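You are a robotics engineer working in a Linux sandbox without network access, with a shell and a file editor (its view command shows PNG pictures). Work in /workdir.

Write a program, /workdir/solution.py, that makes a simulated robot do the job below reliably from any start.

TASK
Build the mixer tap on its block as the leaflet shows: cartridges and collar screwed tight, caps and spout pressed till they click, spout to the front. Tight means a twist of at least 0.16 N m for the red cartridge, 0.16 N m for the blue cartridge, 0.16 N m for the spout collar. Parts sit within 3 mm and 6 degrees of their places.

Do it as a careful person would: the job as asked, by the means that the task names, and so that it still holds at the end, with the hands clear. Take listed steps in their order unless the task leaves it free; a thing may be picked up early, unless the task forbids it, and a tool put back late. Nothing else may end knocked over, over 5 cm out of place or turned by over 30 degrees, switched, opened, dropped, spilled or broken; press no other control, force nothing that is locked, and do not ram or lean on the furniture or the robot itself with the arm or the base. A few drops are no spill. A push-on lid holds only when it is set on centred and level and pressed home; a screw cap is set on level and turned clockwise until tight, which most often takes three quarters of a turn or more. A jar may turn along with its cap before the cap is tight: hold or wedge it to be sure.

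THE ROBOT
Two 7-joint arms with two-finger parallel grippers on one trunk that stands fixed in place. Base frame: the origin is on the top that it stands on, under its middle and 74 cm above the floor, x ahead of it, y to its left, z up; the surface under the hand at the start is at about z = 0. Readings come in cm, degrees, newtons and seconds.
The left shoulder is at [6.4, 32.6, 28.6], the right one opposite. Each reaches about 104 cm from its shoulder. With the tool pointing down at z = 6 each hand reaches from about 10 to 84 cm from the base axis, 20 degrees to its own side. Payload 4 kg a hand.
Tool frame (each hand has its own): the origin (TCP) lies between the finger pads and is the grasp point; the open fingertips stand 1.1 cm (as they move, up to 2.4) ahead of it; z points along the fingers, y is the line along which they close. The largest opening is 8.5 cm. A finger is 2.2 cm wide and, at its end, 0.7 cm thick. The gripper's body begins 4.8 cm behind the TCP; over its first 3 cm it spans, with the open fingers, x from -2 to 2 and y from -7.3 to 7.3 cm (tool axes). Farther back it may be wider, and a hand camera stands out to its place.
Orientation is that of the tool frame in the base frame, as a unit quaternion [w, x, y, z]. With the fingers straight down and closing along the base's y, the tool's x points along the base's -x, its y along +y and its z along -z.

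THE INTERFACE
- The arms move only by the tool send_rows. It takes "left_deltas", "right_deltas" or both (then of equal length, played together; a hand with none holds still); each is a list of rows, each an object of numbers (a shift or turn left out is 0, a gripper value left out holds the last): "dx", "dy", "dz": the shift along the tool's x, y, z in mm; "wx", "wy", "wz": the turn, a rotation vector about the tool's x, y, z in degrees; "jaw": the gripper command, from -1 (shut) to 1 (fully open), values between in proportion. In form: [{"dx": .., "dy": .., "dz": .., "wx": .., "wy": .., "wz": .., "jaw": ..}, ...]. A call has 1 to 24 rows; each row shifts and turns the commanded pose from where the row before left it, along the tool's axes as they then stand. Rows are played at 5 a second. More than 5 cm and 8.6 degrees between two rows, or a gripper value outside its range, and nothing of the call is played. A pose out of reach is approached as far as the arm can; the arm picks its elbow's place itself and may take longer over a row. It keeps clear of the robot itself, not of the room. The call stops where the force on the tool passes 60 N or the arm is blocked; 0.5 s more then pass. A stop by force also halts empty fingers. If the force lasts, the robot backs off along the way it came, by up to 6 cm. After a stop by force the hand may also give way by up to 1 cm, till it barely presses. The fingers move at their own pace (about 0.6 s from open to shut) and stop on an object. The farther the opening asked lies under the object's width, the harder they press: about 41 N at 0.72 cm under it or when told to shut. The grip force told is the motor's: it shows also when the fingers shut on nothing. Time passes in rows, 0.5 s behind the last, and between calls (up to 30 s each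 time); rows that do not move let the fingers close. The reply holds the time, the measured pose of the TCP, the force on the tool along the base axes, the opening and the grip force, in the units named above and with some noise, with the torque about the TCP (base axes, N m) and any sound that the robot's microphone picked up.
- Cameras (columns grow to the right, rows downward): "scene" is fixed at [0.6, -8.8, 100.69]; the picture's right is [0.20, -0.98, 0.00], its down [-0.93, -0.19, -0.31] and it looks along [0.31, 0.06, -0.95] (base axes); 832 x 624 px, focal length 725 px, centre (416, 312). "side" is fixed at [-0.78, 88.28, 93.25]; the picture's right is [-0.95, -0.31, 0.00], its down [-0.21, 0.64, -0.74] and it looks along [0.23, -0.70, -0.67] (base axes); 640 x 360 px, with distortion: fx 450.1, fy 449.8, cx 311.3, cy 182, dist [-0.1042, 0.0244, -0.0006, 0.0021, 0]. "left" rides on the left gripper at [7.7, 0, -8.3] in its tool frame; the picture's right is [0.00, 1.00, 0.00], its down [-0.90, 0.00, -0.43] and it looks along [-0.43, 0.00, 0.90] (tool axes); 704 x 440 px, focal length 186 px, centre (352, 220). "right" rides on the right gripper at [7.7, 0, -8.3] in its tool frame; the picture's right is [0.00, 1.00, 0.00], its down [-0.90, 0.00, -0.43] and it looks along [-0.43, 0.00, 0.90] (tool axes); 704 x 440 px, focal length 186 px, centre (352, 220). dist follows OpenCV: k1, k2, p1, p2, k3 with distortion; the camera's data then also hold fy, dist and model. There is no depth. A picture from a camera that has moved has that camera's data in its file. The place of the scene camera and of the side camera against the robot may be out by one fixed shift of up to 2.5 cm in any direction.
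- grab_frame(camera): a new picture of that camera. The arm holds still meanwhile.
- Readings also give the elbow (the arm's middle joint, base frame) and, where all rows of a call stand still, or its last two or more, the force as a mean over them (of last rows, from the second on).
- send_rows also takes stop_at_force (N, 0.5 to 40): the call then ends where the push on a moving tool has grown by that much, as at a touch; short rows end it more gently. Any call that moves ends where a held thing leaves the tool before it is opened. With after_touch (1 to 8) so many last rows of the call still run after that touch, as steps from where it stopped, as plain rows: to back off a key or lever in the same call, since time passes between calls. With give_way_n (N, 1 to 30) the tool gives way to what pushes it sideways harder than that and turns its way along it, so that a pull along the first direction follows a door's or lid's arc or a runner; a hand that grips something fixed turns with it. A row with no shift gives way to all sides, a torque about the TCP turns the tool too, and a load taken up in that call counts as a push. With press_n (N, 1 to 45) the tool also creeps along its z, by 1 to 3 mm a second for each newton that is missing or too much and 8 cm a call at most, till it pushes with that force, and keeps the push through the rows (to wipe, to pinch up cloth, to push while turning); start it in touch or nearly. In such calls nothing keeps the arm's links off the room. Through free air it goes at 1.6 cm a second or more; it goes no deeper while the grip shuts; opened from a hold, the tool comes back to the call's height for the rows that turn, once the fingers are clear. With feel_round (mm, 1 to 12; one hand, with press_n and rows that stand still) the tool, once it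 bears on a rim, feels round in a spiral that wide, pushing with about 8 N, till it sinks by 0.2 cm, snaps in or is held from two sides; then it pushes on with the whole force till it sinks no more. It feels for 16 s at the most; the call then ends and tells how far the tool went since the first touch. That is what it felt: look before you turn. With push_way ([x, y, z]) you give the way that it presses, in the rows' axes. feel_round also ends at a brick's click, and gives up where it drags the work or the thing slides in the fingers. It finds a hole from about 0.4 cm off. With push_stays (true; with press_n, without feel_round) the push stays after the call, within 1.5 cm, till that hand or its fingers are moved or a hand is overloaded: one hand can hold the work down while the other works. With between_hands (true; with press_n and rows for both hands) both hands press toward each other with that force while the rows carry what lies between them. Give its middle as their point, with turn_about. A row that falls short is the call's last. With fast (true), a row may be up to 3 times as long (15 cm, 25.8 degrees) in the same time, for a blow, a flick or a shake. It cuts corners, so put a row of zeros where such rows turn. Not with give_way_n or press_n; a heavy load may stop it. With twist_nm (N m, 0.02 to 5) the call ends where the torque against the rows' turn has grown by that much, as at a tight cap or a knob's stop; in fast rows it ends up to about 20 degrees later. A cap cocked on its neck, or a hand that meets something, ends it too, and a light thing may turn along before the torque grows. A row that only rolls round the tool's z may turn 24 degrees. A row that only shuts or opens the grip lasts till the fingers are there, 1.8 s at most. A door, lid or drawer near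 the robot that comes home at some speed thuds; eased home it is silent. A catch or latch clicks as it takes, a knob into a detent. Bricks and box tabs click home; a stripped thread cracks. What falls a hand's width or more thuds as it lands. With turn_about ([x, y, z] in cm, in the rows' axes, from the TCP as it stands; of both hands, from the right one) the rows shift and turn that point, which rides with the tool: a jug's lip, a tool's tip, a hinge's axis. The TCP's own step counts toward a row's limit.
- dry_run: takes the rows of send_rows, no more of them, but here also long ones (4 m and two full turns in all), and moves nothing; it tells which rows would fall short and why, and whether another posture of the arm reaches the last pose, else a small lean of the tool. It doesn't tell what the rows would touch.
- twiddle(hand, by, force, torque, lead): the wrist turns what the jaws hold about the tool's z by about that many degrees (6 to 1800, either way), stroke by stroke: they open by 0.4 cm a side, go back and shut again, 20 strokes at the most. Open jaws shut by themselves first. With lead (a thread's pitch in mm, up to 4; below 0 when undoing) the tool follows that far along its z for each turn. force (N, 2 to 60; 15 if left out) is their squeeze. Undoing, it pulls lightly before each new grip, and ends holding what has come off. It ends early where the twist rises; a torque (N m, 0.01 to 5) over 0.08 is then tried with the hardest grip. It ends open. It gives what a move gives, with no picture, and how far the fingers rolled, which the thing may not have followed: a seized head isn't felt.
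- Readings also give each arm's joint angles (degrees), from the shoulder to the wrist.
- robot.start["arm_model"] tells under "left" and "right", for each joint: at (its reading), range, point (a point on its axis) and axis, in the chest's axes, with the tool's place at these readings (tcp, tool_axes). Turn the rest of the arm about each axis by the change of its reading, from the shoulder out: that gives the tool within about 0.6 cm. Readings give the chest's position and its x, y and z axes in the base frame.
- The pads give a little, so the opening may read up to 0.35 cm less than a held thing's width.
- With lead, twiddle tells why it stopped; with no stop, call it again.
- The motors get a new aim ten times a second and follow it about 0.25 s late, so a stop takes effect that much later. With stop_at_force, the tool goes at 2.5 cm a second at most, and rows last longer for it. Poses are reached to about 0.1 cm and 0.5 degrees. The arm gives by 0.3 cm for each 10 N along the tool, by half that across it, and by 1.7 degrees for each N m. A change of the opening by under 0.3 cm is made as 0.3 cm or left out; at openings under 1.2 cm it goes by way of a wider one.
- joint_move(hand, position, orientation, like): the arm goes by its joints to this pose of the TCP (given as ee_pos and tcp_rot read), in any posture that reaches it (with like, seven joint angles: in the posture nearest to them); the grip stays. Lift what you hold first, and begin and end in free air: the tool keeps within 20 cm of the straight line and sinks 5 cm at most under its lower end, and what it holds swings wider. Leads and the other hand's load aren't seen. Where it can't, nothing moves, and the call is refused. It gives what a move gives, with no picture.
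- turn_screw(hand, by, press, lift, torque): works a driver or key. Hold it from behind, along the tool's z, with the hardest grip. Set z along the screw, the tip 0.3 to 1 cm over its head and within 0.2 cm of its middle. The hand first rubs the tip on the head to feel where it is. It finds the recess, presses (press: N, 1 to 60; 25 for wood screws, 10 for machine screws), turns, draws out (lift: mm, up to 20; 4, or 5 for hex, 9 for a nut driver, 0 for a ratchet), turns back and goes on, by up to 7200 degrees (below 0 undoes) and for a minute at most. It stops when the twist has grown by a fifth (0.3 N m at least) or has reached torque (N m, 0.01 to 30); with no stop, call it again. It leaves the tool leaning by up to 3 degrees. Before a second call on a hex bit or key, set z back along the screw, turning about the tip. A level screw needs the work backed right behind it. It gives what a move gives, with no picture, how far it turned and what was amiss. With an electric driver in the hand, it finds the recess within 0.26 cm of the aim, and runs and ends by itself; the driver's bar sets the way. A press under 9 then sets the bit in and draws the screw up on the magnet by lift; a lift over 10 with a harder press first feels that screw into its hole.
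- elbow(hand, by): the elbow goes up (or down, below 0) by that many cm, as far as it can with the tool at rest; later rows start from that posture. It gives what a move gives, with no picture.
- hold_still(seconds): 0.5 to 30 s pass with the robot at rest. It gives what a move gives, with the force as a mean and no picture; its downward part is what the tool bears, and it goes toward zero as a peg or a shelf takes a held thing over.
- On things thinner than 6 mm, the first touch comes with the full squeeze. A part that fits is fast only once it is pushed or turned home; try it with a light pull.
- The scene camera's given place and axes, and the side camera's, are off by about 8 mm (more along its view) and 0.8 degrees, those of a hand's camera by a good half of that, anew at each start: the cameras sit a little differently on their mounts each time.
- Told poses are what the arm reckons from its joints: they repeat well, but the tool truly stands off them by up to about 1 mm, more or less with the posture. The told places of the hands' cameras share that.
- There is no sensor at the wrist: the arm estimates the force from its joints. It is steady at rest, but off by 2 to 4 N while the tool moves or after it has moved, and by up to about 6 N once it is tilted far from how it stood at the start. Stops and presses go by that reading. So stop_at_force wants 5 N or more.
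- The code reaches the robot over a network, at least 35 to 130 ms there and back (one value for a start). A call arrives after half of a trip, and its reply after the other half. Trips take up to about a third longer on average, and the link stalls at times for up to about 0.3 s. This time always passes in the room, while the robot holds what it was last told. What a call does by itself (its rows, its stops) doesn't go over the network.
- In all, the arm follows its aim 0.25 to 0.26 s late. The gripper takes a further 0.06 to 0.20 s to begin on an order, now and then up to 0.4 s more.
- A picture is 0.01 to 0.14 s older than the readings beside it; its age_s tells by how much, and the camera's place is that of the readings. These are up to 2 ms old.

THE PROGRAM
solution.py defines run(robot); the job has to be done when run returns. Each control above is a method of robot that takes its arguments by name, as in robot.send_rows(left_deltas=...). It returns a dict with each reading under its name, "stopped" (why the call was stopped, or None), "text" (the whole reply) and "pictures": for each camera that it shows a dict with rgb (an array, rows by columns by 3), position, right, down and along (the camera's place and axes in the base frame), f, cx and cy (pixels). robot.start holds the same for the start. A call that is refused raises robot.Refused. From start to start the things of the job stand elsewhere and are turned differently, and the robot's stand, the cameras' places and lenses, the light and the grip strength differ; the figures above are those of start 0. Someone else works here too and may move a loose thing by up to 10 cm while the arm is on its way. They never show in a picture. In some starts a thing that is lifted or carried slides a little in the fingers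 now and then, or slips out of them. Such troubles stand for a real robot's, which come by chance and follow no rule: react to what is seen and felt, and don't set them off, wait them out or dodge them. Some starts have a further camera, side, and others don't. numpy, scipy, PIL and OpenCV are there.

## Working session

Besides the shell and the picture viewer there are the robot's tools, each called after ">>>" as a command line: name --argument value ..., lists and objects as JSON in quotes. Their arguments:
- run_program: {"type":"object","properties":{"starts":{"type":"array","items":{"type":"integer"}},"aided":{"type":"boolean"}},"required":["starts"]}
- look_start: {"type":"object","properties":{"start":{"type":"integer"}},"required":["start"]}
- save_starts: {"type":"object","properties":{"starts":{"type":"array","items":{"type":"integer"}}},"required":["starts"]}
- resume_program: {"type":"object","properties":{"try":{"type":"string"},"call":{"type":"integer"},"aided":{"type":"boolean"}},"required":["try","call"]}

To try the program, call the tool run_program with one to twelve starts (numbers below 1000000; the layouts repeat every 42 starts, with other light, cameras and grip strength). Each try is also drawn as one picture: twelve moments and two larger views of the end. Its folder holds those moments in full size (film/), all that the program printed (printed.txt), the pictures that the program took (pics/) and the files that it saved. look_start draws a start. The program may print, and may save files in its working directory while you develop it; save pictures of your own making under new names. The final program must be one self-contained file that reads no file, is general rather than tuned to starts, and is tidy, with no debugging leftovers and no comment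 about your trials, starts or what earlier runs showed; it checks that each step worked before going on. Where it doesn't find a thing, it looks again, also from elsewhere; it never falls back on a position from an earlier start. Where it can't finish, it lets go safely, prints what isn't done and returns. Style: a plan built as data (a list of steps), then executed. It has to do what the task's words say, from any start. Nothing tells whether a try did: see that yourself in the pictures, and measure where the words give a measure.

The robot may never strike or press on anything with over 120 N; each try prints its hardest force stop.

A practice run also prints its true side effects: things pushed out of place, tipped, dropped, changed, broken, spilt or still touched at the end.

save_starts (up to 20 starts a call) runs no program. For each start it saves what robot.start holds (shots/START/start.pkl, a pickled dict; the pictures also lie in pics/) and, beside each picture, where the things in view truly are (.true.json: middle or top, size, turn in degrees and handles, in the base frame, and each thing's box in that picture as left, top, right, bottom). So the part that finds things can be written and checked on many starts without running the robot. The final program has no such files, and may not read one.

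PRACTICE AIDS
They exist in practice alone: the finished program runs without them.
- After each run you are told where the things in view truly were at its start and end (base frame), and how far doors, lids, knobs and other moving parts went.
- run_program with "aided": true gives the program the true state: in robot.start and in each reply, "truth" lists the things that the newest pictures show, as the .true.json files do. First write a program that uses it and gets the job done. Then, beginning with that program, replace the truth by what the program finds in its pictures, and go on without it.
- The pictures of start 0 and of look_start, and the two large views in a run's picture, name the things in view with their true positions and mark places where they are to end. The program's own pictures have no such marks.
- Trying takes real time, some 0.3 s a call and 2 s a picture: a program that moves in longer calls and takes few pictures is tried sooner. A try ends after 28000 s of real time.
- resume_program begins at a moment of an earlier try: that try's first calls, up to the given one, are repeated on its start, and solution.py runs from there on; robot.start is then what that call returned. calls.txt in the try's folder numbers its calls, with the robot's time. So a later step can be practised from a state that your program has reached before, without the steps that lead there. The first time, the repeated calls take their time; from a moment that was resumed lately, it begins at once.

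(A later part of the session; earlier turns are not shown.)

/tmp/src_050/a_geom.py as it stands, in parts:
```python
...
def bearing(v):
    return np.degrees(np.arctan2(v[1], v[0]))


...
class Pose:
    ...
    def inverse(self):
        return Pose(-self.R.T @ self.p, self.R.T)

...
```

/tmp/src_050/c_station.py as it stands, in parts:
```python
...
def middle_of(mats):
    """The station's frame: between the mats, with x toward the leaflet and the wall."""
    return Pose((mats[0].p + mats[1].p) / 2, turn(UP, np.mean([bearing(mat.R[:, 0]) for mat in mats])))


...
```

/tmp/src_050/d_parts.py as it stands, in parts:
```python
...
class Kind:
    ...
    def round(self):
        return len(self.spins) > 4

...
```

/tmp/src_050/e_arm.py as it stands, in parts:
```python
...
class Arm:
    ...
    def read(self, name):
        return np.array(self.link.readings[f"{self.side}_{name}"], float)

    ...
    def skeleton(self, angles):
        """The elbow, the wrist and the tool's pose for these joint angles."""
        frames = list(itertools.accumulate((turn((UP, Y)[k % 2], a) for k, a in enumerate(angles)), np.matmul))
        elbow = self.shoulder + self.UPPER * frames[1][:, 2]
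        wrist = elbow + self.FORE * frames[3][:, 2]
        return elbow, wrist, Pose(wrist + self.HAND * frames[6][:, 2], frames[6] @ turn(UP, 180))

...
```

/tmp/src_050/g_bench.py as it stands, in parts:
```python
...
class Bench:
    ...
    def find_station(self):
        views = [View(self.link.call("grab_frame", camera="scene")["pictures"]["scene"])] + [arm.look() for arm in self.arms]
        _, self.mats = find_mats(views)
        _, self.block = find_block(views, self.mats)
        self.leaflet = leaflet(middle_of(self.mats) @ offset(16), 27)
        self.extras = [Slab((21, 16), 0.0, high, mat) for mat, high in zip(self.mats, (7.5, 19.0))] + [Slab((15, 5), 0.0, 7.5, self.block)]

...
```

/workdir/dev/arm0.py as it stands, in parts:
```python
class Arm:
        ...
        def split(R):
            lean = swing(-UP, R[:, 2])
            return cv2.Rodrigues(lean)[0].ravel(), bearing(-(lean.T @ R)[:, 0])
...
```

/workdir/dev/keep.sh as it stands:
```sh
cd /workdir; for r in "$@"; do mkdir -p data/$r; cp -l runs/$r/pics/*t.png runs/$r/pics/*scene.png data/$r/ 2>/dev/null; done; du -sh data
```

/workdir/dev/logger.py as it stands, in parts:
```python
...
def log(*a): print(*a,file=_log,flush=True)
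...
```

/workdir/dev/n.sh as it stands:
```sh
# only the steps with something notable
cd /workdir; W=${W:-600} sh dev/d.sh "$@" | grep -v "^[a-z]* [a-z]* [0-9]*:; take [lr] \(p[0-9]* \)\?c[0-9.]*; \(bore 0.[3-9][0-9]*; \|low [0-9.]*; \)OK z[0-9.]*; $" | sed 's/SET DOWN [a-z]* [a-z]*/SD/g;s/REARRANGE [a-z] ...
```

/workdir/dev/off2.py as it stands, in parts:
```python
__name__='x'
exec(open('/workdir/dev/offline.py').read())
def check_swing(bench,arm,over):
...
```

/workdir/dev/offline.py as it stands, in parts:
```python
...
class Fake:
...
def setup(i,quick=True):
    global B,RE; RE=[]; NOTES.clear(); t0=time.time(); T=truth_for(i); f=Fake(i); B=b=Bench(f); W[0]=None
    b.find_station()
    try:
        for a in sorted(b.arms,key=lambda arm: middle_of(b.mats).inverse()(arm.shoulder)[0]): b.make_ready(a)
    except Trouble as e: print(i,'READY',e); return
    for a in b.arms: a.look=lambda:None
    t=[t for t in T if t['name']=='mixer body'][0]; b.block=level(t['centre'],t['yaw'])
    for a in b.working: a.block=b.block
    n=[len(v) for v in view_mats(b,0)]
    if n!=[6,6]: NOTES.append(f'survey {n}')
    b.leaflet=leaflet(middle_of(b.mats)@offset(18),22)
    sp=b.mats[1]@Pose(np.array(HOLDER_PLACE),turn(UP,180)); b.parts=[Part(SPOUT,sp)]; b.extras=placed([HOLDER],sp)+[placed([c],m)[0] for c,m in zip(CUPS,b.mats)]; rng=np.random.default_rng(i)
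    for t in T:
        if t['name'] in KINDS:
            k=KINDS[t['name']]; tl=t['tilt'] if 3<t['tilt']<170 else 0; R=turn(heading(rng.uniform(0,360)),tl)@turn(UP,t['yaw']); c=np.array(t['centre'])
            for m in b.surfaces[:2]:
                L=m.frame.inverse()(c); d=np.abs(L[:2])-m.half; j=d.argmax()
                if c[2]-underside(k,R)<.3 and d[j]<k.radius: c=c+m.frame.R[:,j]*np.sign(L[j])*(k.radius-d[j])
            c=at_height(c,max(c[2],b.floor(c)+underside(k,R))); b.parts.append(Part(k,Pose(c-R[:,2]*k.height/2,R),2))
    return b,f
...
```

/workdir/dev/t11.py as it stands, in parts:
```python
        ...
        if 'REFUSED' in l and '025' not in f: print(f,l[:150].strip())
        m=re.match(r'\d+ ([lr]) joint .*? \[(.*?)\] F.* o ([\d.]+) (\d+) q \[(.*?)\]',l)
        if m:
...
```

>>> run_program --starts '[161,166,129,132,133,135]'

```text
start 161: the program ran to its end; ended at 1668 s after 898 calls; force stops 0; side effects: none; picture: runs/050_start161/film.png
truly, at the start (base frame, cm): mixer body middle [36.2, -33.3, 3.6], turned 76.0 degrees; inlet filter middle [22.2, -14.8, 1.6], turned 90.0 degrees; valve seal middle [18.9, -7.7, 1.5], turned -76.0 degrees; chrome shroud middle [10.5, 6.1, 2.0], turned 51.0 degrees; cross handle middle [32.0, -8.1, 1.2], turned -46.0 degrees; inlet filter middle [57.4, -35.8, 0.6], turned -105.0 degrees; valve seal middle [66.9, -56.8, 0.5], turned 30.0 degrees; chrome shroud middle [61.7, -46.9, 3.8], turned 114.0 degrees; cross handle middle [65.6, -32.2, 1.9], turned -157.0 degrees; spout seal middle [10.3, -12.6, 1.2], turned 134.0 degrees; spout bush middle [40.4, 1.1, 1.2], turned 83.0 degrees; red cartridge middle [23.9, -8.8, 4.0], turned 137.0 degrees; red index cap middle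 [13.2, -7.2, 1.7], turned 105.0 degrees; blue cartridge middle [58.7, -41.8, 4.0], turned 136.0 degrees; blue index cap middle [63.5, -54.3, 1.7], turned -64.0 degrees; spout collar middle [26.6, 8.6, 2.0], turned 137.0 degrees
truly, at the end (base frame, cm): mixer body middle [36.2, -33.3, 3.6], turned 76.0 degrees; inlet filter middle [34.0, -42.1, 4.6], turned 23.0 degrees; valve seal middle [34.1, -42.1, 5.7], turned -138.0 degrees; chrome shroud middle [38.4, -24.6, 6.8], turned -17.0 degrees; cross handle middle [34.0, -42.0, 10.5], turned 169.0 degrees; inlet filter middle [38.4, -24.6, 4.6], turned -80.0 degrees; chrome shroud middle [34.1, -42.0, 6.8], turned 109.0 degrees; cross handle middle [38.3, -24.6, 10.5], turned -105.0 degrees; spout seal middle [36.3, -33.3, 4.5], turned 17.0 degrees; spout bush middle [36.1, -33.3, 5.8], turned 132.0 degrees; red cartridge middle [34.0, -42.0, 9.3], turned 135.0 degrees; red index cap middle [34.0, -42.0, 12.1], turned 10.0 degrees; blue cartridge middle [38.4, -24.6, 9.3], turned -97.0 degrees; blue index cap middle [38.4, -24.6, 12.1], turned -27.0 degrees; spout collar middle [36.2, -33.3, 6.4], turned -153.0 degrees; swan-neck spout middle [41.1, -34.4, 13.8], turned 78.0 degrees
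chrome shroud (blue socket): the chrome shroud is not where it was seen; trying again
The tap is built.

start 166: the program ran to its end; ended at 1668 s after 890 calls; force stops 0; side effects: none; picture: runs/050_start166/film.png
truly, at the start (base frame, cm): mixer body middle [30.4, -15.4, 3.6], turned -153.0 degrees; inlet filter middle [37.0, 16.2, 1.6], turned -62.0 degrees; valve seal middle [16.5, 14.9, 0.9], turned -84.0 degrees; chrome shroud middle [26.4, 20.4, 3.8], turned 90.0 degrees; cross handle middle [34.8, 24.7, 1.9], turned 127.0 degrees; inlet filter middle [52.3, -38.0, 1.6], turned 69.0 degrees; valve seal middle [52.7, -28.3, 0.9], turned 135.0 degrees; chrome shroud middle [25.7, -38.6, 3.8], turned 41.0 degrees; cross handle middle [45.8, -32.1, 1.9], turned -78.0 degrees; spout seal middle [44.5, 8.7, 0.5], turned -3.0 degrees; spout bush middle [39.7, 8.6, 1.3], turned -66.0 degrees; red cartridge middle [29.0, 12.3, 4.0], turned 97.0 degrees; red index cap middle [20.3, 22.4, 1.7], turned 97.0 degrees; blue cartridge middle [34.6, -35.3, 4.0], turned 97.0 degrees; blue index cap middle [26.4, -46.6, 1.7], turned -152.0 degrees; spout collar middle [42.2, 24.0, 2.0], turned 97.0 degrees
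truly, at the end (base frame, cm): mixer body middle [30.4, -15.4, 3.6], turned -154.0 degrees; inlet filter middle [38.4, -11.3, 4.6], turned -88.0 degrees; chrome shroud middle [22.3, -19.4, 6.8], turned 46.0 degrees; cross handle middle [22.3, -19.4, 10.5], turned 27.0 degrees; inlet filter middle [22.3, -19.5, 4.6], turned -21.0 degrees; valve seal middle [38.5, -11.4, 5.7], turned -141.0 degrees; chrome shroud middle [38.4, -11.3, 6.8], turned -132.0 degrees; cross handle middle [38.4, -11.4, 10.5], turned -63.0 degrees; spout seal middle [30.3, -15.3, 4.5], turned -32.0 degrees; spout bush middle [30.4, -15.4, 5.8], turned -168.0 degrees; red cartridge middle [38.4, -11.4, 9.3], turned 158.0 degrees; red index cap middle [38.4, -11.4, 12.1], turned 54.0 degrees; blue cartridge middle [22.3, -19.4, 9.3], turned 174.0 degrees; blue index cap middle [22.3, -19.4, 12.1], turned -75.0 degrees; spout collar middle [30.4, -15.4, 6.4], turned -145.0 degrees; swan-neck spout middle [28.1, -10.9, 13.8], turned -153.0 degrees
valve seal (blue socket): the valve seal is not where it was seen; trying again
The tap is built.

start 129: the program ran to its end; ended at 58 s after 29 calls; force stops 0; side effects: pressed on ledge with the arm or base; picture: runs/050_start129/film.png
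truly, at the start (base frame, cm): mixer body middle [33.0, -32.0, 3.6], turned -133.0 degrees; inlet filter middle [16.7, -16.5, 1.6], turned 72.0 degrees; valve seal middle [16.6, 3.2, 0.5], turned -53.0 degrees; chrome shroud middle [19.5, -6.1, 3.8], turned 126.0 degrees; cross handle middle [31.6, -4.8, 1.9], turned -51.0 degrees; inlet filter middle [62.6, -51.1, 1.6], turned 107.0 degrees; valve seal middle [64.6, -47.4, 1.5], turned 142.0 degrees; chrome shroud middle [50.0, -57.3, 3.8], turned 106.0 degrees; cross handle middle [68.9, -40.9, 1.9], turned -127.0 degrees; spout seal middle [25.4, 9.8, 1.0], turned -128.0 degrees; spout bush middle [23.0, 2.3, 1.8], turned 166.0 degrees; red cartridge middle [27.9, -11.1, 2.5], turned 110.0 degrees; red index cap middle [13.1, -6.6, 1.7], turned 129.0 degrees; blue cartridge middle [54.5, -48.7, 4.0], turned 122.0 degrees; blue index cap middle [53.9, -62.0, 1.7], turned 122.0 degrees; spout collar middle [30.9, 6.4, 2.0], turned 129.0 degrees
truly, at the end (base frame, cm): mixer body middle [33.0, -32.0, 3.6], turned -133.0 degrees; inlet filter middle [16.7, -16.5, 1.6], turned 72.0 degrees; valve seal middle [16.6, 3.2, 0.5], turned -53.0 degrees; chrome shroud middle [19.5, -6.1, 3.8], turned 126.0 degrees; cross handle middle [31.6, -4.8, 1.9], turned -51.0 degrees; inlet filter middle [62.6, -51.1, 1.6], turned 107.0 degrees; valve seal middle [64.6, -47.4, 1.5], turned 142.0 degrees; chrome shroud middle [50.0, -57.3, 3.8], turned 106.0 degrees; cross handle middle [68.9, -40.9, 1.9], turned -127.0 degrees; spout seal middle [25.4, 9.8, 1.0], turned -128.0 degrees; spout bush middle [23.0, 2.3, 1.8], turned 166.0 degrees; red cartridge middle [27.9, -11.1, 2.5], turned 110.0 degrees; red index cap middle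 [13.1, -6.6, 1.7], turned 129.0 degrees; blue cartridge middle [54.5, -48.7, 4.0], turned 122.0 degrees; blue index cap middle [53.9, -62.0, 1.7], turned 122.0 degrees; spout collar middle [30.9, 6.4, 2.0], turned 129.0 degrees
getting ready: a move was stopped: stopped (left hand): the arm was blocked; the commanded pose is now the measured one; trying again
getting ready: a move was stopped: stopped (left hand): the arm was blocked; the commanded pose is now the measured one; trying again
getting ready: a move was stopped: stopped (left hand): the arm was blocked (upper arm on something outside); the commanded pose is now the measured one; trying again
getting ready: a move was stopped: stopped (left hand): the arm was blocked (upper arm on something outside); the commanded pose is now the measured one; trying again
getting ready: a move was stopped: stopped (left hand): the arm was blocked (upper arm on something outside); the commanded pose is now the measured one; trying again
getting ready: a move was stopped: stopped (left hand): the arm was blocked (upper arm on something outside); the commanded pose is now the measured one; trying again
getting ready: a move was stopped: stopped (left hand): the arm was blocked (upper arm on something outside); the commanded pose is now the measured one; trying again
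getting ready: a move was stopped: stopped (left hand): the arm was blocked (upper arm on something outside); the commanded pose is now the measured one; trying again
getting ready: a move was stopped: stopped (left hand): the arm was blocked; the commanded pose is now the measured one; trying again
Stopped: a move was stopped: stopped (left hand): the arm was blocked (upper arm on something outside); the commanded pose is now the measured one. Not done: inlet filter (red socket); inlet filter (blue socket); valve seal (red socket); valve seal (blue socket); red cartridge (red socket); blue cartridge (blue socket); chrome shroud (red socket); chrome shroud (blue socket); cross handle (red socket); cross handle (blue socket); red index cap (red socket); blue index cap (blue socket); spout seal (spout socket); spout bush (spout socket); spout collar (spout socket); spout (spout socket)

start 132: the program ran to its end; ended at 1700 s after 831 calls; force stops 0; side effects: none; picture: runs/050_start132/film.png
truly, at the start (base frame, cm): mixer body middle [27.5, -5.3, 3.6], turned 172.0 degrees; inlet filter middle [43.7, 40.8, 0.9], turned 173.0 degrees; valve seal middle [26.0, 40.7, 1.5], turned -97.0 degrees; chrome shroud middle [32.4, 32.2, 3.8], turned 137.0 degrees; cross handle middle [39.0, 25.5, 1.9], turned -179.0 degrees; inlet filter middle [42.7, -24.6, 1.6], turned 25.0 degrees; valve seal middle [16.1, -17.1, 0.9], turned 4.0 degrees; chrome shroud middle [33.1, -29.5, 3.8], turned -180.0 degrees; cross handle middle [15.0, -26.0, 1.9], turned 75.0 degrees; spout seal middle [40.1, 19.0, 0.5], turned 146.0 degrees; spout bush middle [45.3, 22.0, 1.8], turned 114.0 degrees; red cartridge middle [32.7, 25.3, 4.0], turned 83.0 degrees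; red index cap middle [26.5, 37.1, 1.7], turned 83.0 degrees; blue cartridge middle [23.7, -23.9, 2.5], turned -39.0 degrees; blue index cap middle [15.9, -35.0, 1.7], turned -58.0 degrees; spout collar middle [48.3, 33.6, 2.0], turned 83.0 degrees
truly, at the end (base frame, cm): mixer body middle [27.5, -5.4, 3.6], turned 172.0 degrees; inlet filter middle [36.4, -6.6, 4.6], turned -26.0 degrees; valve seal middle [18.6, -4.2, 5.7], turned -176.0 degrees; chrome shroud middle [18.6, -4.1, 6.8], turned 68.0 degrees; cross handle middle [36.4, -6.6, 10.5], turned 172.0 degrees; inlet filter middle [18.6, -4.1, 4.6], turned 74.0 degrees; valve seal middle [36.4, -6.6, 5.7], turned 138.0 degrees; chrome shroud middle [36.4, -6.7, 6.8], turned -88.0 degrees; cross handle middle [18.6, -4.1, 10.5], turned -8.0 degrees; spout seal middle [40.1, 19.0, 0.5], turned 146.0 degrees; spout bush middle [45.3, 22.0, 1.8], turned 114.0 degrees; red cartridge middle [36.4, -6.6, 9.3], turned 148.0 degrees; red index cap middle [36.4, -6.6, 12.1], turned 75.0 degrees; blue cartridge middle [18.6, -4.1, 9.3], turned 55.0 degrees; blue index cap middle [15.9, -35.0, 1.7], turned -58.0 degrees; spout collar middle [48.3, 33.6, 2.0], turned 83.0 degrees
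blue index cap (blue socket): the spout collar is not where it was seen; trying again
blue index cap (blue socket): the spout collar is not where it was seen; trying again
blue index cap (blue socket): the spout collar is not where it was seen; trying again
blue index cap (blue socket): the spout collar is not where it was seen; trying again
blue index cap (blue socket): the blue index cap is not where it was seen; trying again
blue index cap (blue socket): the blue index cap is not where it was seen; trying again
blue index cap (blue socket): the blue index cap is not where it was seen; trying again
blue index cap (blue socket): the blue index cap is not where it was seen; trying again
blue index cap (blue socket): the blue index cap is not where it was seen; trying again
Stopped: the fingers did not shut on the spout collar. Not done: blue index cap (blue socket); spout seal (spout socket); spout bush (spout socket); spout collar (spout socket); spout (spout socket)

start 133: the program ran to its end; ended at 2033 s after 1002 calls; force stops 0; side effects: none; picture: runs/050_start133/film.png
truly, at the start (base frame, cm): mixer body middle [24.9, -10.0, 3.6], turned -179.0 degrees; inlet filter middle [39.1, 31.6, 1.6], turned -58.0 degrees; valve seal middle [29.0, 22.2, 1.5], turned -138.0 degrees; chrome shroud middle [20.2, 37.1, 2.0], turned -163.0 degrees; cross handle middle [37.7, 23.3, 1.9], turned -100.0 degrees; inlet filter middle [14.3, -41.3, 0.6], turned 87.0 degrees; valve seal middle [24.6, -42.4, 1.5], turned 156.0 degrees; chrome shroud middle [28.9, -22.3, 2.1], turned -8.0 degrees; cross handle middle [42.9, -36.3, 1.9], turned -99.0 degrees; spout seal middle [48.4, 32.0, 1.0], turned 76.0 degrees; spout bush middle [32.1,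 33.7, 1.2], turned -177.0 degrees; red cartridge middle [30.3, 17.2, 4.0], turned 86.0 degrees; red index cap middle [24.3, 25.8, 1.7], turned 137.0 degrees; blue cartridge middle [27.1, -30.7, 4.0], turned 86.0 degrees; blue index cap middle [18.9, -41.1, 1.7], turned 86.0 degrees; spout collar middle [45.5, 26.2, 2.0], turned 86.0 degrees
truly, at the end (base frame, cm): mixer body middle [24.9, -10.0, 3.6], turned -179.0 degrees; inlet filter middle [34.0, -9.8, 4.6], turned -108.0 degrees; chrome shroud middle [34.0, -9.9, 6.8], turned -133.0 degrees; cross handle middle [34.0, -9.8, 10.5], turned -88.0 degrees; inlet filter middle [15.9, -10.2, 4.6], turned 74.0 degrees; valve seal middle [16.0, -10.2, 5.7], turned 52.0 degrees; chrome shroud middle [16.0, -10.3, 6.8], turned 139.0 degrees; cross handle middle [16.0, -10.2, 10.5], turned 1.0 degrees; spout seal middle [25.0, -10.0, 4.5], turned 165.0 degrees; spout bush middle [25.0, -10.0, 5.8], turned -83.0 degrees; red cartridge middle [33.9, -9.8, 9.3], turned 145.0 degrees; red index cap middle [33.9, -9.8, 12.1], turned 108.0 degrees; blue cartridge middle [15.9, -10.2, 9.3], turned 143.0 degrees; blue index cap middle [15.9, -10.2, 12.1], turned 78.0 degrees; spout collar middle [24.9, -10.0, 6.4], turned 168.0 degrees; swan-neck spout middle [24.8, -5.0, 13.8], turned -178.0 degrees
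chrome shroud (red socket): the chrome shroud is not where it was seen; trying again
chrome shroud (red socket): the chrome shroud has slipped; trying again
The tap is built.

start 135: the program ran to its end; ended at 1787 s after 866 calls; force stops 0; side effects: none; picture: runs/050_start135/film.png
truly, at the start (base frame, cm): mixer body middle [27.3, 4.3, 3.6], turned 154.0 degrees; inlet filter middle [31.8, 37.9, 1.6], turned 174.0 degrees; valve seal middle [47.6, 21.7, 1.5], turned -165.0 degrees; chrome shroud middle [17.7, 36.4, 2.0], turned -86.0 degrees; cross handle middle [41.1, 25.7, 1.9], turned -91.0 degrees; inlet filter middle [51.1, -31.5, 0.6], turned 93.0 degrees; valve seal middle [42.1, -27.8, 1.5], turned 123.0 degrees; chrome shroud middle [20.7, -39.3, 2.1], turned -1.0 degrees; cross handle middle [23.4, -17.4, 1.9], turned -165.0 degrees; spout seal middle [34.2, 19.7, 0.5], turned -170.0 degrees; spout bush middle [43.1, 35.9, 1.8], turned -6.0 degrees; red cartridge middle [33.1, 25.0, 4.0], turned 89.0 degrees; red index cap middle [27.7, 33.8, 1.7], turned -106.0 degrees; blue cartridge middle [30.9, -20.3, 4.0], turned 86.0 degrees; blue index cap middle [22.7, -30.8, 1.7], turned 86.0 degrees; spout collar middle [47.8, 34.7, 2.0], turned 89.0 degrees
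truly, at the end (base frame, cm): mixer body middle [27.3, 4.3, 3.6], turned 154.0 degrees; inlet filter middle [35.4, 0.4, 4.6], turned 126.0 degrees; chrome shroud middle [35.4, 0.4, 6.8], turned 30.0 degrees; cross handle middle [35.4, 0.4, 10.5], turned -116.0 degrees; inlet filter middle [19.2, 8.1, 4.6], turned 168.0 degrees; valve seal middle [35.4, 0.4, 5.7], turned 159.0 degrees; chrome shroud middle [19.2, 8.1, 6.8], turned 18.0 degrees; cross handle middle [19.2, 8.1, 10.5], turned 154.0 degrees; spout seal middle [27.3, 4.2, 4.5], turned -142.0 degrees; spout bush middle [27.3, 4.2, 5.8], turned -62.0 degrees; red cartridge middle [35.4, 0.4, 9.3], turned 134.0 degrees; red index cap middle [35.4, 0.4, 12.1], turned 68.0 degrees; blue cartridge middle [19.2, 8.1, 9.3], turned -157.0 degrees; blue index cap middle [19.2, 8.1, 12.1], turned 102.0 degrees; spout collar middle [27.3, 4.3, 6.4], turned 133.0 degrees; swan-neck spout middle [29.5, 8.7, 13.8], turned 154.0 degrees
The tap is built.
```

```bash
cd /workdir; sh dev/keep.sh 050_start161 050_start166 050_start129 050_start132 050_start133 050_start135; cut -c1-260 runs/050_start129/log.txt | head -50
```

```text
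3.3G	data
1 pic  001_scene.png
2 pic  002_left.png
3 pic  003_right.png
4 r send_  t 3.2 [42.84, -48.36, 35.68] F [0.0, 0.0, 0.0] Tz -0.01 o 1.48 0 
5 r joint  t 6.5 [38.16, -53.76, 32.1] F [-1.0, 1.0, 1.8] Tz 0.02 o 1.48 0 q [   1   12   42   93   -8   78 -108] 
6 r joint  t 9.1 [33.74, -57.3, 28.86] F [-0.6, 0.4, 1.9] Tz 0.13 o 1.48 0 q [-18  10  29 100  -5  71 -71] 
7 r joint  t 11.7 [28.97, -59.07, 26.31] F [0.8, 1.0, 1.7] Tz 0.03 o 1.48 0 q [-35   8  16 106  -3  66 -35] 
8 r joint  t 14.3 [24.29, -59.27, 24.04] F [0.8, 0.8, 1.0] Tz -0.05 o 1.48 0 q [-51   6   5 113   0  60   1] 
9 l send_  t 16.2 [37.62, 0.46, 22.78] F [-0.1, 0.0, 0.0] Tz 0.0 o 1.52 0 
10 l joint  t 19.3 [26.72, 0.81, 32.19] F [1.4, -1.3, -1.7] Tz 0.05 o 1.52 0 q [ 54  11  -4  92   1  78 128]  the left upper arm leant on something, up to 17 N
11 l joint  t 20.5 [23.69, 1.14, 34.19] F [0.6, -0.6, 0.3] Tz 0.06 o 1.52 0 q [ 55   8  -6  92   0  80 126] stopped (left hand): the arm was blocked the left upper arm leant on something, up to 30 N
12 l send_  t 21.7 [23.73, 1.12, 34.14] F [0.5, -0.6, 0.4] Tz 0.06 o 1.52 0 
13 l joint  t 24.6 [21.15, 2.32, 35.38] F [1.2, 0.2, -0.5] Tz -0.07 o 1.52 0 q [ 57   4  -6  93   0  82 110] stopped (left hand): the arm was blocked the left upper arm leant on something, up to 65 N
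14 l send_  t 25.9 [21.12, 2.31, 35.45] F [0.5, -0.1, -0.6] Tz 0.0 o 1.52 0  the left upper arm leant on something, up to 55 N
15 l joint  t 29.4 [21.05, 2.35, 35.43] F [0.8, -1.1, 0.1] Tz -0.01 o 1.52 0 q [ 57   4  -6  93  -1  82 111] stopped (left hand): the arm was blocked (upper arm on something outside) the left upper arm leant on something, up to 72 N
16 l send_  t 31.1 [21.03, 2.35, 35.43] F [0.9, -1.3, 0.3] Tz -0.01 o 1.52 0  the left upper arm leant on something, up to 72 N
17 l joint  t 34.3 [20.59, 2.44, 35.47] F [1.2, -1.7, 0.2] Tz -0.01 o 1.52 0 q [ 57   4  -7  93   0  83 107] stopped (left hand): the arm was blocked (upper arm on something outside) the left upper arm leant on something, up to 72 N
18 l send_  t 35.5 [20.59, 2.43, 35.47] F [1.1, -1.5, 0.0] Tz -0.01 o 1.52 0  the left upper arm leant on something, up to 47 N
19 l joint  t 37.8 [19.17, 2.76, 35.89] F [-0.6, -1.4, -0.2] Tz -0.03 o 1.52 0 q [ 58   4  -8  94  -1  84 100] stopped (left hand): the arm was blocked (upper arm on something outside) the left upper arm leant on something, up to 65 N
20 l send_  t 39.1 [19.15, 2.73, 35.91] F [-1.2, -0.7, -0.3] Tz -0.02 o 1.52 0  the left upper arm leant on something, up to 56 N
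21 l joint  t 41.2 [19.11, 2.81, 35.9] F [-0.5, -0.9, -0.2] Tz -0.01 o 1.52 0 q [ 58   4  -8  94   0  84 100] stopped (left hand): the arm was blocked (upper arm on something outside) the left upper arm leant on something, up to 68 N
22 l send_  t 42.6 [19.13, 2.81, 35.91] F [-0.8, -0.8, -0.4] Tz -0.01 o 1.52 0  the left upper arm leant on something, up to 52 N
23 l joint  t 44.5 [19.06, 2.9, 35.87] F [0.2, -1.4, -0.1] Tz -0.01 o 1.52 0 q [58  3 -8 94  0 84 99] stopped (left hand): the arm was blocked (upper arm on something outside) the left upper arm leant on something, up to 68 N
24 l send_  t 45.8 [19.05, 2.89, 35.89] F [0.4, -1.6, -0.1] Tz -0.01 o 1.52 0  the left upper arm leant on something, up to 54 N
25 l joint  t 48.9 [18.5, 3.07, 35.92] F [-0.1, -1.8, 0.2] Tz 0.01 o 1.52 0 q [59  3 -8 94  0 85 97] stopped (left hand): the arm was blocked (upper arm on something outside) the left upper arm leant on something, up to 66 N
26 l send_  t 50.2 [18.51, 3.07, 35.93] F [-0.2, -1.7, 0.1] Tz 0.01 o 1.52 0  the left upper arm leant on something, up to 40 N
27 l joint  t 55.6 [16.95, 3.23, 36.45] F [0.3, -0.5, 0.0] Tz 0.19 o 1.52 0 q [60  2 -9 94  0 86 83] stopped (left hand): the arm was blocked the left upper arm leant on something, up to 68 N
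28 l send_  t 56.9 [16.99, 3.2, 36.49] F [-0.9, 0.0, -0.2] Tz 0.07 o 1.52 0  the left upper arm leant on something, up to 53 N
29 l joint  t 58.2 [16.8, 3.31, 36.47] F [-0.5, -0.4, -0.5] Tz 0.08 o 1.52 0 q [60  2 -9 94  0 86 83] stopped (left hand): the arm was blocked (upper arm on something outside) the left upper arm leant on something, up to 69 N
END t 58.2 cpu 22
```

View /workdir/runs/050_start129/film.png

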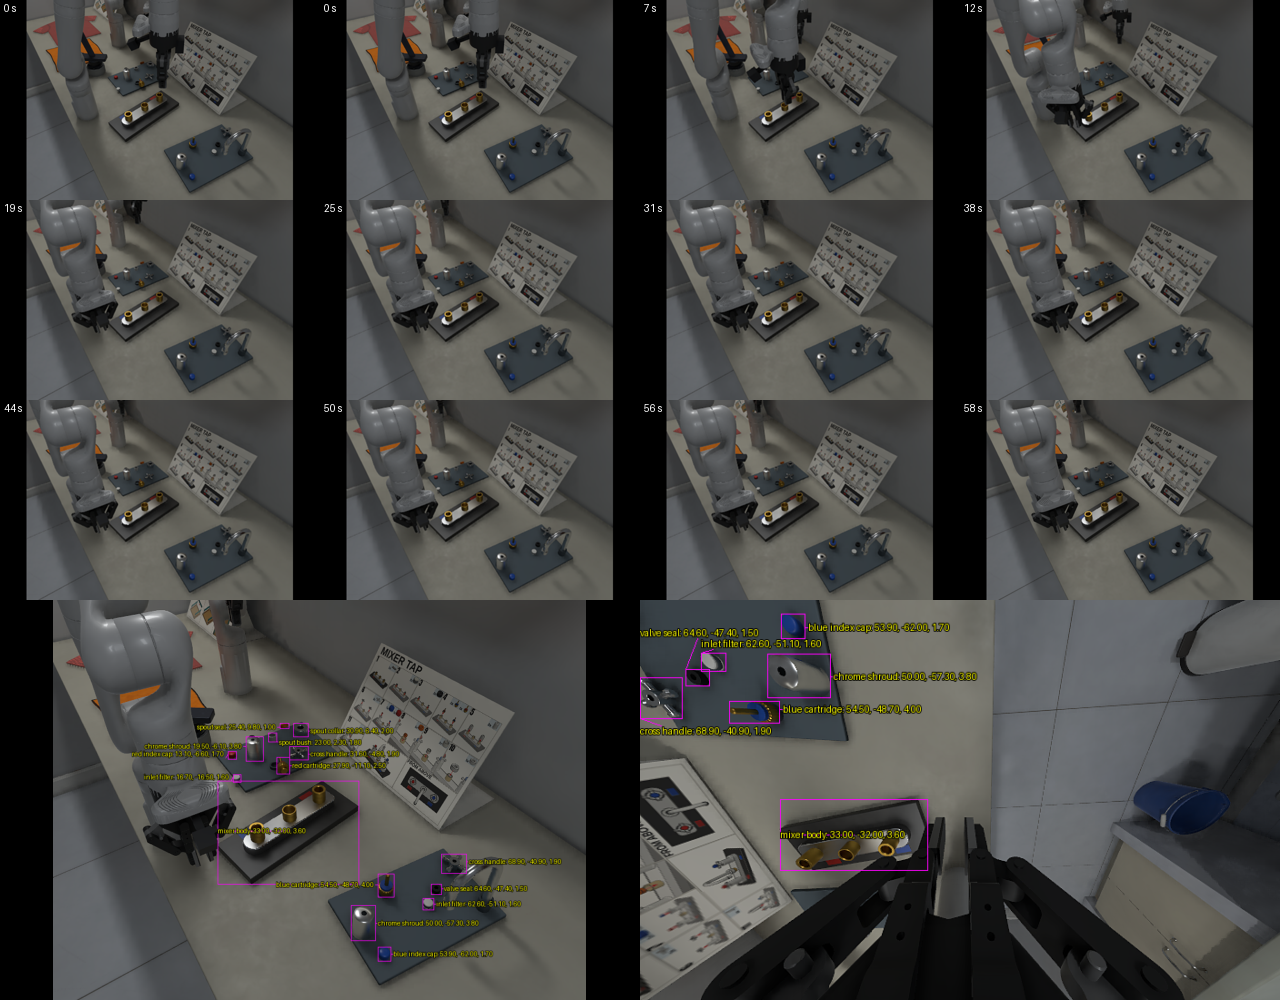

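>>> save_starts --starts '[129]'

```text
shots/129: start.pkl, pics/000_scene.true.json, pics/000_right.true.json, pics/000_left.true.json, pics/000_side.true.json
```

```bash
cd /workdir; grep -h "leant" runs/*/log.txt | wc -l; grep -l "leant" runs/*/log.txt; ls runs | grep -E "start(3|45|87)$"; for r in $(ls runs | grep -E "start(3|45|87)$" | tail -2); do echo $r; head -24 runs/$r/log.txt | grep " l " | cut -c1-200; done; head -40 dev/offline.py | cut -c1-220
```

```text
51
runs/006_start0/log.txt
runs/006_start3/log.txt
runs/006_start35/log.txt
runs/012_start45/log.txt
runs/050_start129/log.txt
006_start3
011_start3
012_start45
024_start3
025_start45
034_start45
025_start45
9 l send_  t 16.2 [54.04, -6.08, 28.63] F [-0.6, 0.3, -0.1] Tz 0.0 o 1.53 0 
10 l joint  t 43.6 [37.54, -20.19, 27.28] F [1.0, 1.1, 0.1] Tz 0.04 o 1.53 0 q [ 56  47  -8  42   6  91 109] 
11 l joint  t 45.2 [26.26, -21.1, 29.44] F [1.4, 0.2, 1.2] Tz 0.04 o 1.53 0 q [ 58  41 -27  53  18  89  92] 
12 l joint  t 46.8 [12.93, -18.63, 32.38] F [1.6, 0.8, 0.0] Tz 0.01 o 1.53 0 q [ 60  36 -44  63  24  90  76] 
13 l joint  t 49.2 [7.69, -17.98, 29.91] F [1.0, -0.2, -0.6] Tz 0.09 o 1.53 0 q [ 59  40 -60  69  34  89  45] 
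14 l joint  t 51.2 [4.26, -15.71, 27.31] F [3.2, -1.2, 0.5] Tz 0.25 o 1.53 0 q [ 56  45 -75  78  43  88  22] 
15 l joint  t 53.1 [2.39, -11.53, 27.01] F [1.7, -1.3, 1.3] Tz 0.06 o 1.53 0 q [ 52  50 -90  86  50  92   0] 
16 l joint  t 54.6 [7.02, -5.54, 27.23] F [1.8, 0.8, 0.1] Tz 0.1 o 1.53 0 q [ 38  49 -98  97  48  91 -15] 
17 l joint  t 56.7 [6.5, 1.43, 28.05] F [0.9, -1.0, -0.1] Tz -0.04 o 1.53 0 q [  33   51 -112  107   46   95  -40] 
18 l joint  t 58.8 [7.13, 9.09, 28.1] F [1.7, -0.2, 0.6] Tz 0.07 o 1.53 0 q [  27   53 -126  117   41   98  -66] 
19 l joint  t 61.5 [6.72, 12.14, 29.68] F [2.1, -1.1, 0.1] Tz 0.07 o 1.53 0 q [  27   54 -133  118   37  102  -29] 
20 l joint  t 62.9 [-0.59, 14.73, 32.09] F [2.0, -0.3, 0.2] Tz 0.11 o 1.53 0 q [  42   48 -135  116   33  101  -35] 
21 l joint  t 64.8 [-7.83, 18.92, 34.5] F [0.3, -0.7, 0.4] Tz 0.0 o 1.53 0 q [  56   40 -133  111   29   98  -57] 
22 l joint  t 66.5 [-13.76, 26.83, 37.73] F [1.9, -1.3, -1.1] Tz -0.06 o 1.53 0 q [  71   31 -132  105   23   96  -74] 
23 l joint  t 68.2 [-16.07, 37.21, 40.4] F [1.7, -1.4, 0.9] Tz 0.09 o 1.53 0 q [  85   21 -130   98   16   96  -92] 
24 l joint  t 69.9 [-13.75, 48.49, 42.48] F [1.7, 0.3, -1.1] Tz 0.0 o 1.53 0 q [ 100   12 -130   91    9   97 -110] 
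034_start45
9 l send_  t 16.5 [54.04, -6.08, 28.63] F [-0.6, 0.3, -0.1] Tz 0.01 o 1.53 0 
10 l joint  t 45.6 [37.52, -20.21, 27.38] F [2.4, 0.0, 1.5] Tz -0.01 o 1.53 0 q [ 56  47  -9  42   7  92 108] 
11 l joint  t 47.3 [26.33, -21.09, 29.34] F [3.2, 0.5, -1.4] Tz 0.03 o 1.53 0 q [ 58  41 -27  52  17  90  92] 
12 l joint  t 49.0 [12.88, -18.62, 32.41] F [1.6, -0.9, -0.3] Tz 0.04 o 1.53 0 q [ 61  36 -44  63  24  90  76] 
13 l joint  t 51.4 [7.68, -17.98, 29.89] F [3.1, -1.3, 0.3] Tz 0.18 o 1.53 0 q [ 59  40 -60  69  34  89  45] 
14 l joint  t 53.3 [4.17, -15.71, 27.28] F [2.2, -0.9, 1.4] Tz 0.21 o 1.53 0 q [ 56  45 -75  78  43  88  22] 
15 l joint  t 55.2 [2.42, -11.51, 27.03] F [1.1, 0.3, 0.0] Tz 0.15 o 1.53 0 q [ 52  50 -90  86  50  92   0] 
16 l joint  t 56.9 [7.05, -5.49, 27.2] F [1.4, -0.7, 0.4] Tz 0.07 o 1.53 0 q [ 38  49 -98  97  48  91 -15] 
17 l joint  t 59.0 [6.47, 1.43, 28.01] F [1.5, -0.7, -0.3] Tz 0.05 o 1.53 0 q [  33   51 -112  107   46   95  -40] 
18 l joint  t 61.1 [7.07, 9.07, 28.08] F [1.7, -0.8, -0.4] Tz 0.07 o 1.53 0 q [  27   53 -126  117   41   98  -66] 
19 l joint  t 63.7 [6.79, 12.1, 29.69] F [1.9, -1.3, 0.8] Tz 0.1 o 1.53 0 q [  27   54 -133  118   37  102  -29] 
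20 l joint  t 65.2 [-0.59, 14.73, 32.17] F [1.8, -1.0, 0.2] Tz 0.09 o 1.53 0 q [  42   48 -135  116   33  101  -35] 
21 l joint  t 67.1 [-7.87, 18.87, 34.51] F [1.1, 0.2, -0.1] Tz 0.13 o 1.53 0 q [  56   40 -133  111   29   98  -57] 
22 l joint  t 68.8 [-13.75, 26.8, 37.73] F [1.2, -0.9, -0.2] Tz 0.17 o 1.53 0 q [  71   31 -131  105   23   96  -74] 
23 l joint  t 70.5 [-16.03, 37.29, 40.4] F [0.1, -0.1, 0.0] Tz 0.09 o 1.53 0 q [  85   22 -131   98   16   96  -92] 
24 l joint  t 72.2 [-13.75, 48.43, 42.41] F [0.2, -0.8, -0.4] Tz 0.08 o 1.53 0 q [ 100   12 -130   92   10   96 -110] 
exec(open('/workdir/dev/base.py').read())
class Fake:
    class Refused(Exception): pass
    def __init__(s,i): s.start=pickle.load(open(f'/workdir/shots/{i}/start.pkl','rb')); s.r=dict(s.start,stopped=None,text='torque asked'); s.n=0
    def grab_frame(s,camera): return {'pictures':s.start['pictures'],'text':''}
    def joint_move(s,hand,position,orientation,like):
        s.r=dict(s.r); s.r[hand+'_ee_pos']=position; s.r[hand+'_tcp_rot']=orientation; s.r[hand+'_joint angles']=like; s.n+=1; return s.r
    def twiddle(s,**k): return s.r
    def send_rows(s,**k):
        h='left' if 'left_deltas' in k else 'right'; arm=B.arms[h=='right']; P=arm.pose; s.r=dict(s.r); s.n+=1
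        for r in k[h+'_deltas']:
            P=P@vec_pose([r.get(a,0)/(10 if a[0]=='d' else 1) for a in ('dx','dy','dz','wx','wy','wz')])
            if 'jaw' in r:
                o=(r['jaw']+1)*4.25; w=W[0]; g=w is not None and o<w; s.r[h+'_opening']=w if g else o; s.r[h+'_grasp_force']=25*g
                if not g and arm.load: W[0]=None
        q=arm.posture(P)
        if q is None and norm(P.p-arm.pose.p)>.01: NOTES.append(f'row unreachable {h} {P.p.round(0)}')
        s.r[h+'_ee_pos']=P.p; s.r[h+'_tcp_rot']=np.roll(Rotation.from_matrix(P.R).as_quat(),1)
        if q is not None and any('jaw' not in r for r in k[h+'_deltas']): s.r[h+'_joint angles']=q*arm.signs
        return s.r
W=[None]; NOTES=[]
def truth_for(i):
    T=[]
    for f in sorted(glob.glob(f'/workdir/shots/{i}/pics/*.true.json')):
        d=json.load(open(f)); d=d if isinstance(d,list) else d.get('things',d.get('truth'))
        T+=[t for t in d if not any(u['name']==t['name'] and u['centre']==t['centre'] for u in T)]
    return T
def sighted(*a): W[0]=a[0].width; return np.zeros(3),1
check_hold=check_socket=lies_in_bore=lambda *a:True
_pt=press_top
def press_top(*a): _pt(*a); return True
def _press(s,*a,**k): s.link.clicks+=1
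Arm.press=_press
def locate(b,kind):
    c=[p for p in b.loose if p.kind is kind]
    if not c: raise KeyError
    p=c[0]
    if kind is SPOUT: W[0]=kind.width
    n=len(ring_of_views(b,at_height(p.middle,2),6.5,16.5,near_sides(b,p.middle))) if kind is not SPOUT else len(ring_of_views(b,p.pose(9*UP),9,26,near_sides(b,p.pose.p)))
    if n<3: NOTES.append(f'{kind.name}: {n} views')
```

```bash
cd /workdir; cat > dev/e40.py <<'EOF'
exec(open('/workdir/dev/offline.py').read().split("def truth_for")[0])
import re,sys
np.set_printoptions(precision=1,suppress=True)
for i,runs in ((129,['050_start129']),(3,['006_start3']),(35,['006_start35']),(45,['012_start45']),(0,['006_start0'])):
    B=Bench(Fake(i)); B.find_station(); S=middle_of(B.mats); a=B.arms[0]
    print(i,'station',S.p,round(bearing(S.R[:,0])),'mats',[m.p[:2] for m in B.mats],'shoulder',S.inverse()(a.shoulder),'angles',a.read('joint angles'),'elbow',S.inverse()(a.skeleton(a.angles)[0]))
    for r in runs:
        k=0
        for l in open(f'runs/{r}/log.txt'):
            if 'leant' in l:
                m=re.search(r'q \[(.*?)\]',l)
                k+=1
                if m and (k<6 or k%6==0):
                    q=np.array([float(x) for x in m[1].split()]); e=a.skeleton(q*a.signs)[0]; print('   ',q,S.inverse()(e),l[l.index('the left') if 'the left' in l else -40:].strip()[:60])
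                elif k<3: print('    ',l.strip()[:200])
EOF
python3 dev/e40.py
```

```text
129 station [ 43.2 -28.5   0. ] 34 mats [array([26.5, -5.5]), array([ 60. , -51.5])] shoulder [ 3.5 71.8 28.6] angles [ 54.1  23.7  12.2  91.8  -5.4  65.  139.4] elbow [ 4.1 54.9 67.1]
    [ 54.  11.  -4.  92.   1.  78. 128.] [ 3.8 63.8 69.8] the left upper arm leant on something, up to 17 N
    [ 55.   8.  -6.  92.   0.  80. 126.] [ 3.6 66.  70.2] the left upper arm leant on something, up to 30 N
    [ 57.   4.  -6.  93.   0.  82. 110.] [ 3.4 68.9 70.5] the left upper arm leant on something, up to 65 N
    [ 57.   4.  -6.  93.  -1.  82. 111.] [ 3.4 68.9 70.5] the left upper arm leant on something, up to 72 N
3 station [ 42.  -28.2   0. ] 36 mats [array([25., -5.]), array([ 59. , -51.5])] shoulder [ 6.9 70.7 28.6] angles [ 54.2  26.    9.5  88.   -4.5  66.4 136.1] elbow [ 6.8 52.3 66.4]Traceback (most recent call last):
  File "/workdir/dev/e40.py", line 14, in <module>
    q=np.array([float(x) for x in m[1].split()]); e=a.skeleton(q*a.signs)[0]; print('   ',q,S.inverse()(e),l[l.index('the left') if 'the left' in l else -40:].strip()[:60])
                ~~~~~^^^
ValueError: could not convert string to float: '53.3,'
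```

View /workdir/shots/129/pics/000_scene.png

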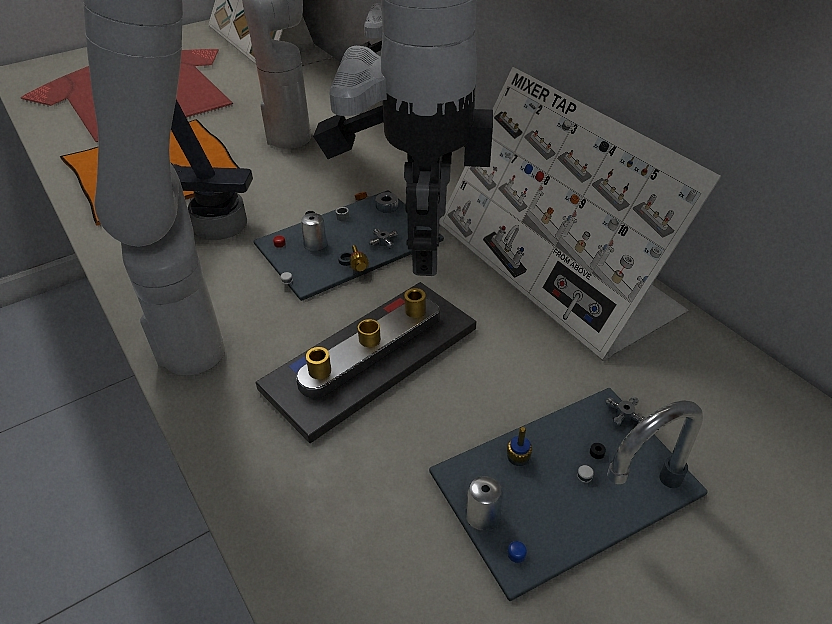

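```bash
cd /workdir; cat > dev/e40.py <<'EOF'
exec(open('/workdir/dev/offline.py').read().split("def truth_for")[0])
import re,sys,os
np.set_printoptions(precision=1,suppress=True,linewidth=200)
out={}
for i in sorted(map(int,os.listdir('shots')),key=lambda i:(i%42,i))[int(sys.argv[1])::2]:
    B=Bench(Fake(i)); B.find_station(); S=middle_of(B.mats)
    pickle.dump([(m.p,m.R) for m in B.mats+[B.block]],open(f'/tmp/station_{i}.pkl','wb'))
    a=max(B.arms,key=lambda a:S.inverse()(a.shoulder)[0])
    if S.inverse()(a.shoulder)[0]>-17 or S.inverse()(a.skeleton(a.angles)[0])[0]>0: print(i,'yaw',round(bearing(S.R[:,0])),'line',round(bearing(B.mats[0].p-B.mats[1].p)-90,1),a.side,'shoulder',S.inverse()(a.shoulder)[:2],'elbow',S.inverse()(a.skeleton(a.angles)[0]),'base',S.inverse().p[:2])
EOF
(python3 dev/e40.py 0 > /tmp/a.txt & python3 dev/e40.py 1 > /tmp/b.txt; wait; cat /tmp/a.txt /tmp/b.txt | sort -n); grep -h leant runs/006_start3/log.txt runs/006_start35/log.txt runs/012_start45/log.txt | cut -c1-230 | awk 'NR%4==1' | head -12
```

```text
3 yaw 36 line 36.2 left shoulder [ 6.9 70.7] elbow [ 6.8 52.3 66.4] base [-17.4  47.5]
8 yaw -8 line -7.2 right shoulder [-21.7 -28.6] elbow [  1.  -25.4  63.8] base [-32.3   3.3]
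35 yaw 48 line 45.7 left shoulder [16.5 65.7] elbow [ 2.2 43.7 61.4] base [-12.   48.1]
45 yaw 36 line 36.2 left shoulder [ 6.2 70.6] elbow [13.9 41.1 57.6] base [-18.1  47.4]
129 yaw 34 line 36.1 left shoulder [ 3.5 71.8] elbow [ 4.1 54.9 67.1] base [-19.9  47.8]
1 l move [37.55 -2.13 40.  ] err [-0.12  0.05 -7.11] 0.1 can [ 48.17  22.19   0.    74.56   0.    83.25 131.72] t 1.4 stopped in row 4 (left hand): the force on the tool passed its limit at 120 N (the readings are from after the s
6 l move [30. 42. 31.] err [  6.74 -42.69   1.25] 172.8 can [ 47.43  20.76   0.    77.88  -0.32  82.06 125.28] t 12.7 stopped in row 2 (left hand): the arm was blocked; the commanded pose is now the measured one [36.74, -0.69, 32.
25 r move [ 30. -42.  31.] err [-0.02 -0.01 -0.02] 0.4 can [-29.14 -16.51  -0.   121.25  -7.92  62.54  32.25] t 38.8 None [29.98, -42.01, 30.98] F [0.7, -2.1, 1.3] T [0.41, 0.12, 0.15] o 8.52 0.0 q [-24.5, -16.6, 3.3, 121.4, -6.5,
32 r move [ 33. -32.  13.] err [-2.93 27.93 17.38] 129.3 can [ 60.82   5.27  -0.   103.49  14.2   65.57 -70.12] t 45.9 stopped in row 2 (left hand): the arm was blocked (upper arm on something outside); the commanded pose is now t
40 r move [ 33. -32.  19.] err [-2.86 27.58 11.08] 14.9 can [ 60.28   5.15  -0.   104.15  14.02  65.07 -68.36] t 57.5 stopped in row 2 (left hand): the arm was blocked (upper arm on something outside); the commanded pose is now th
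2 l joint [25.28 55.98 42.  ] can [-50.    -1.84   0.    87.59   0.    94.25  -0.  ] t 3.7 stopped (left hand): the arm was blocked (forearm on something outside); the commanded pose is now the measured one [35.69, 25.94, 26.45] F
12 l move [ 36.2 -33.3  31. ] err [-1.98 57.37 -4.9 ] 58.1 can [  19.02    2.99    0.    112.55    1.53   66.27 -121.1 ] t 16.8 stopped in row 2 (left hand): the arm was blocked; the commanded pose is now the measured one [34.22, 
```

```bash
cd /workdir; W=1500 sh dev/n.sh 050_start132 | tail -8;  grep -n "STEP blue index" runs/050_start132/log.txt | head -3
```

```text
cap blue 1467:; RE cap; take r t86 p36 c2.6; !! the spout collar is not where it was seen; 
cap blue 1495:; RE cap; take r t84 p44 c2.7; !! the spout collar is not where it was seen; 
cap blue 1520:; RE cap; take r p30 c3.0; !! the blue index cap is not where it was seen; 
cap blue 1545:; RE cap; take r p30 c3.6; !! the blue index cap is not where it was seen; 
cap blue 1572:; RE cap; take r p30 c4.3; !! the blue index cap is not where it was seen; 
cap blue 1601:; RE cap; take r p30 c4.8; !! the blue index cap is not where it was seen; 
cap blue 1629:; RE cap; take r p30 c6.2; !! the blue index cap is not where it was seen; 
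cap blue 1658:; RE cap; take r t86 p46 c3.0; !! the fingers did not shut on the spout collar; END t 1700.2 cpu 196; 
848:STEP blue index cap blue t 1405.5 cpu 132
865:STEP blue index cap blue t 1436.9 cpu 139
883:STEP blue index cap blue t 1467.8 cpu 147
```

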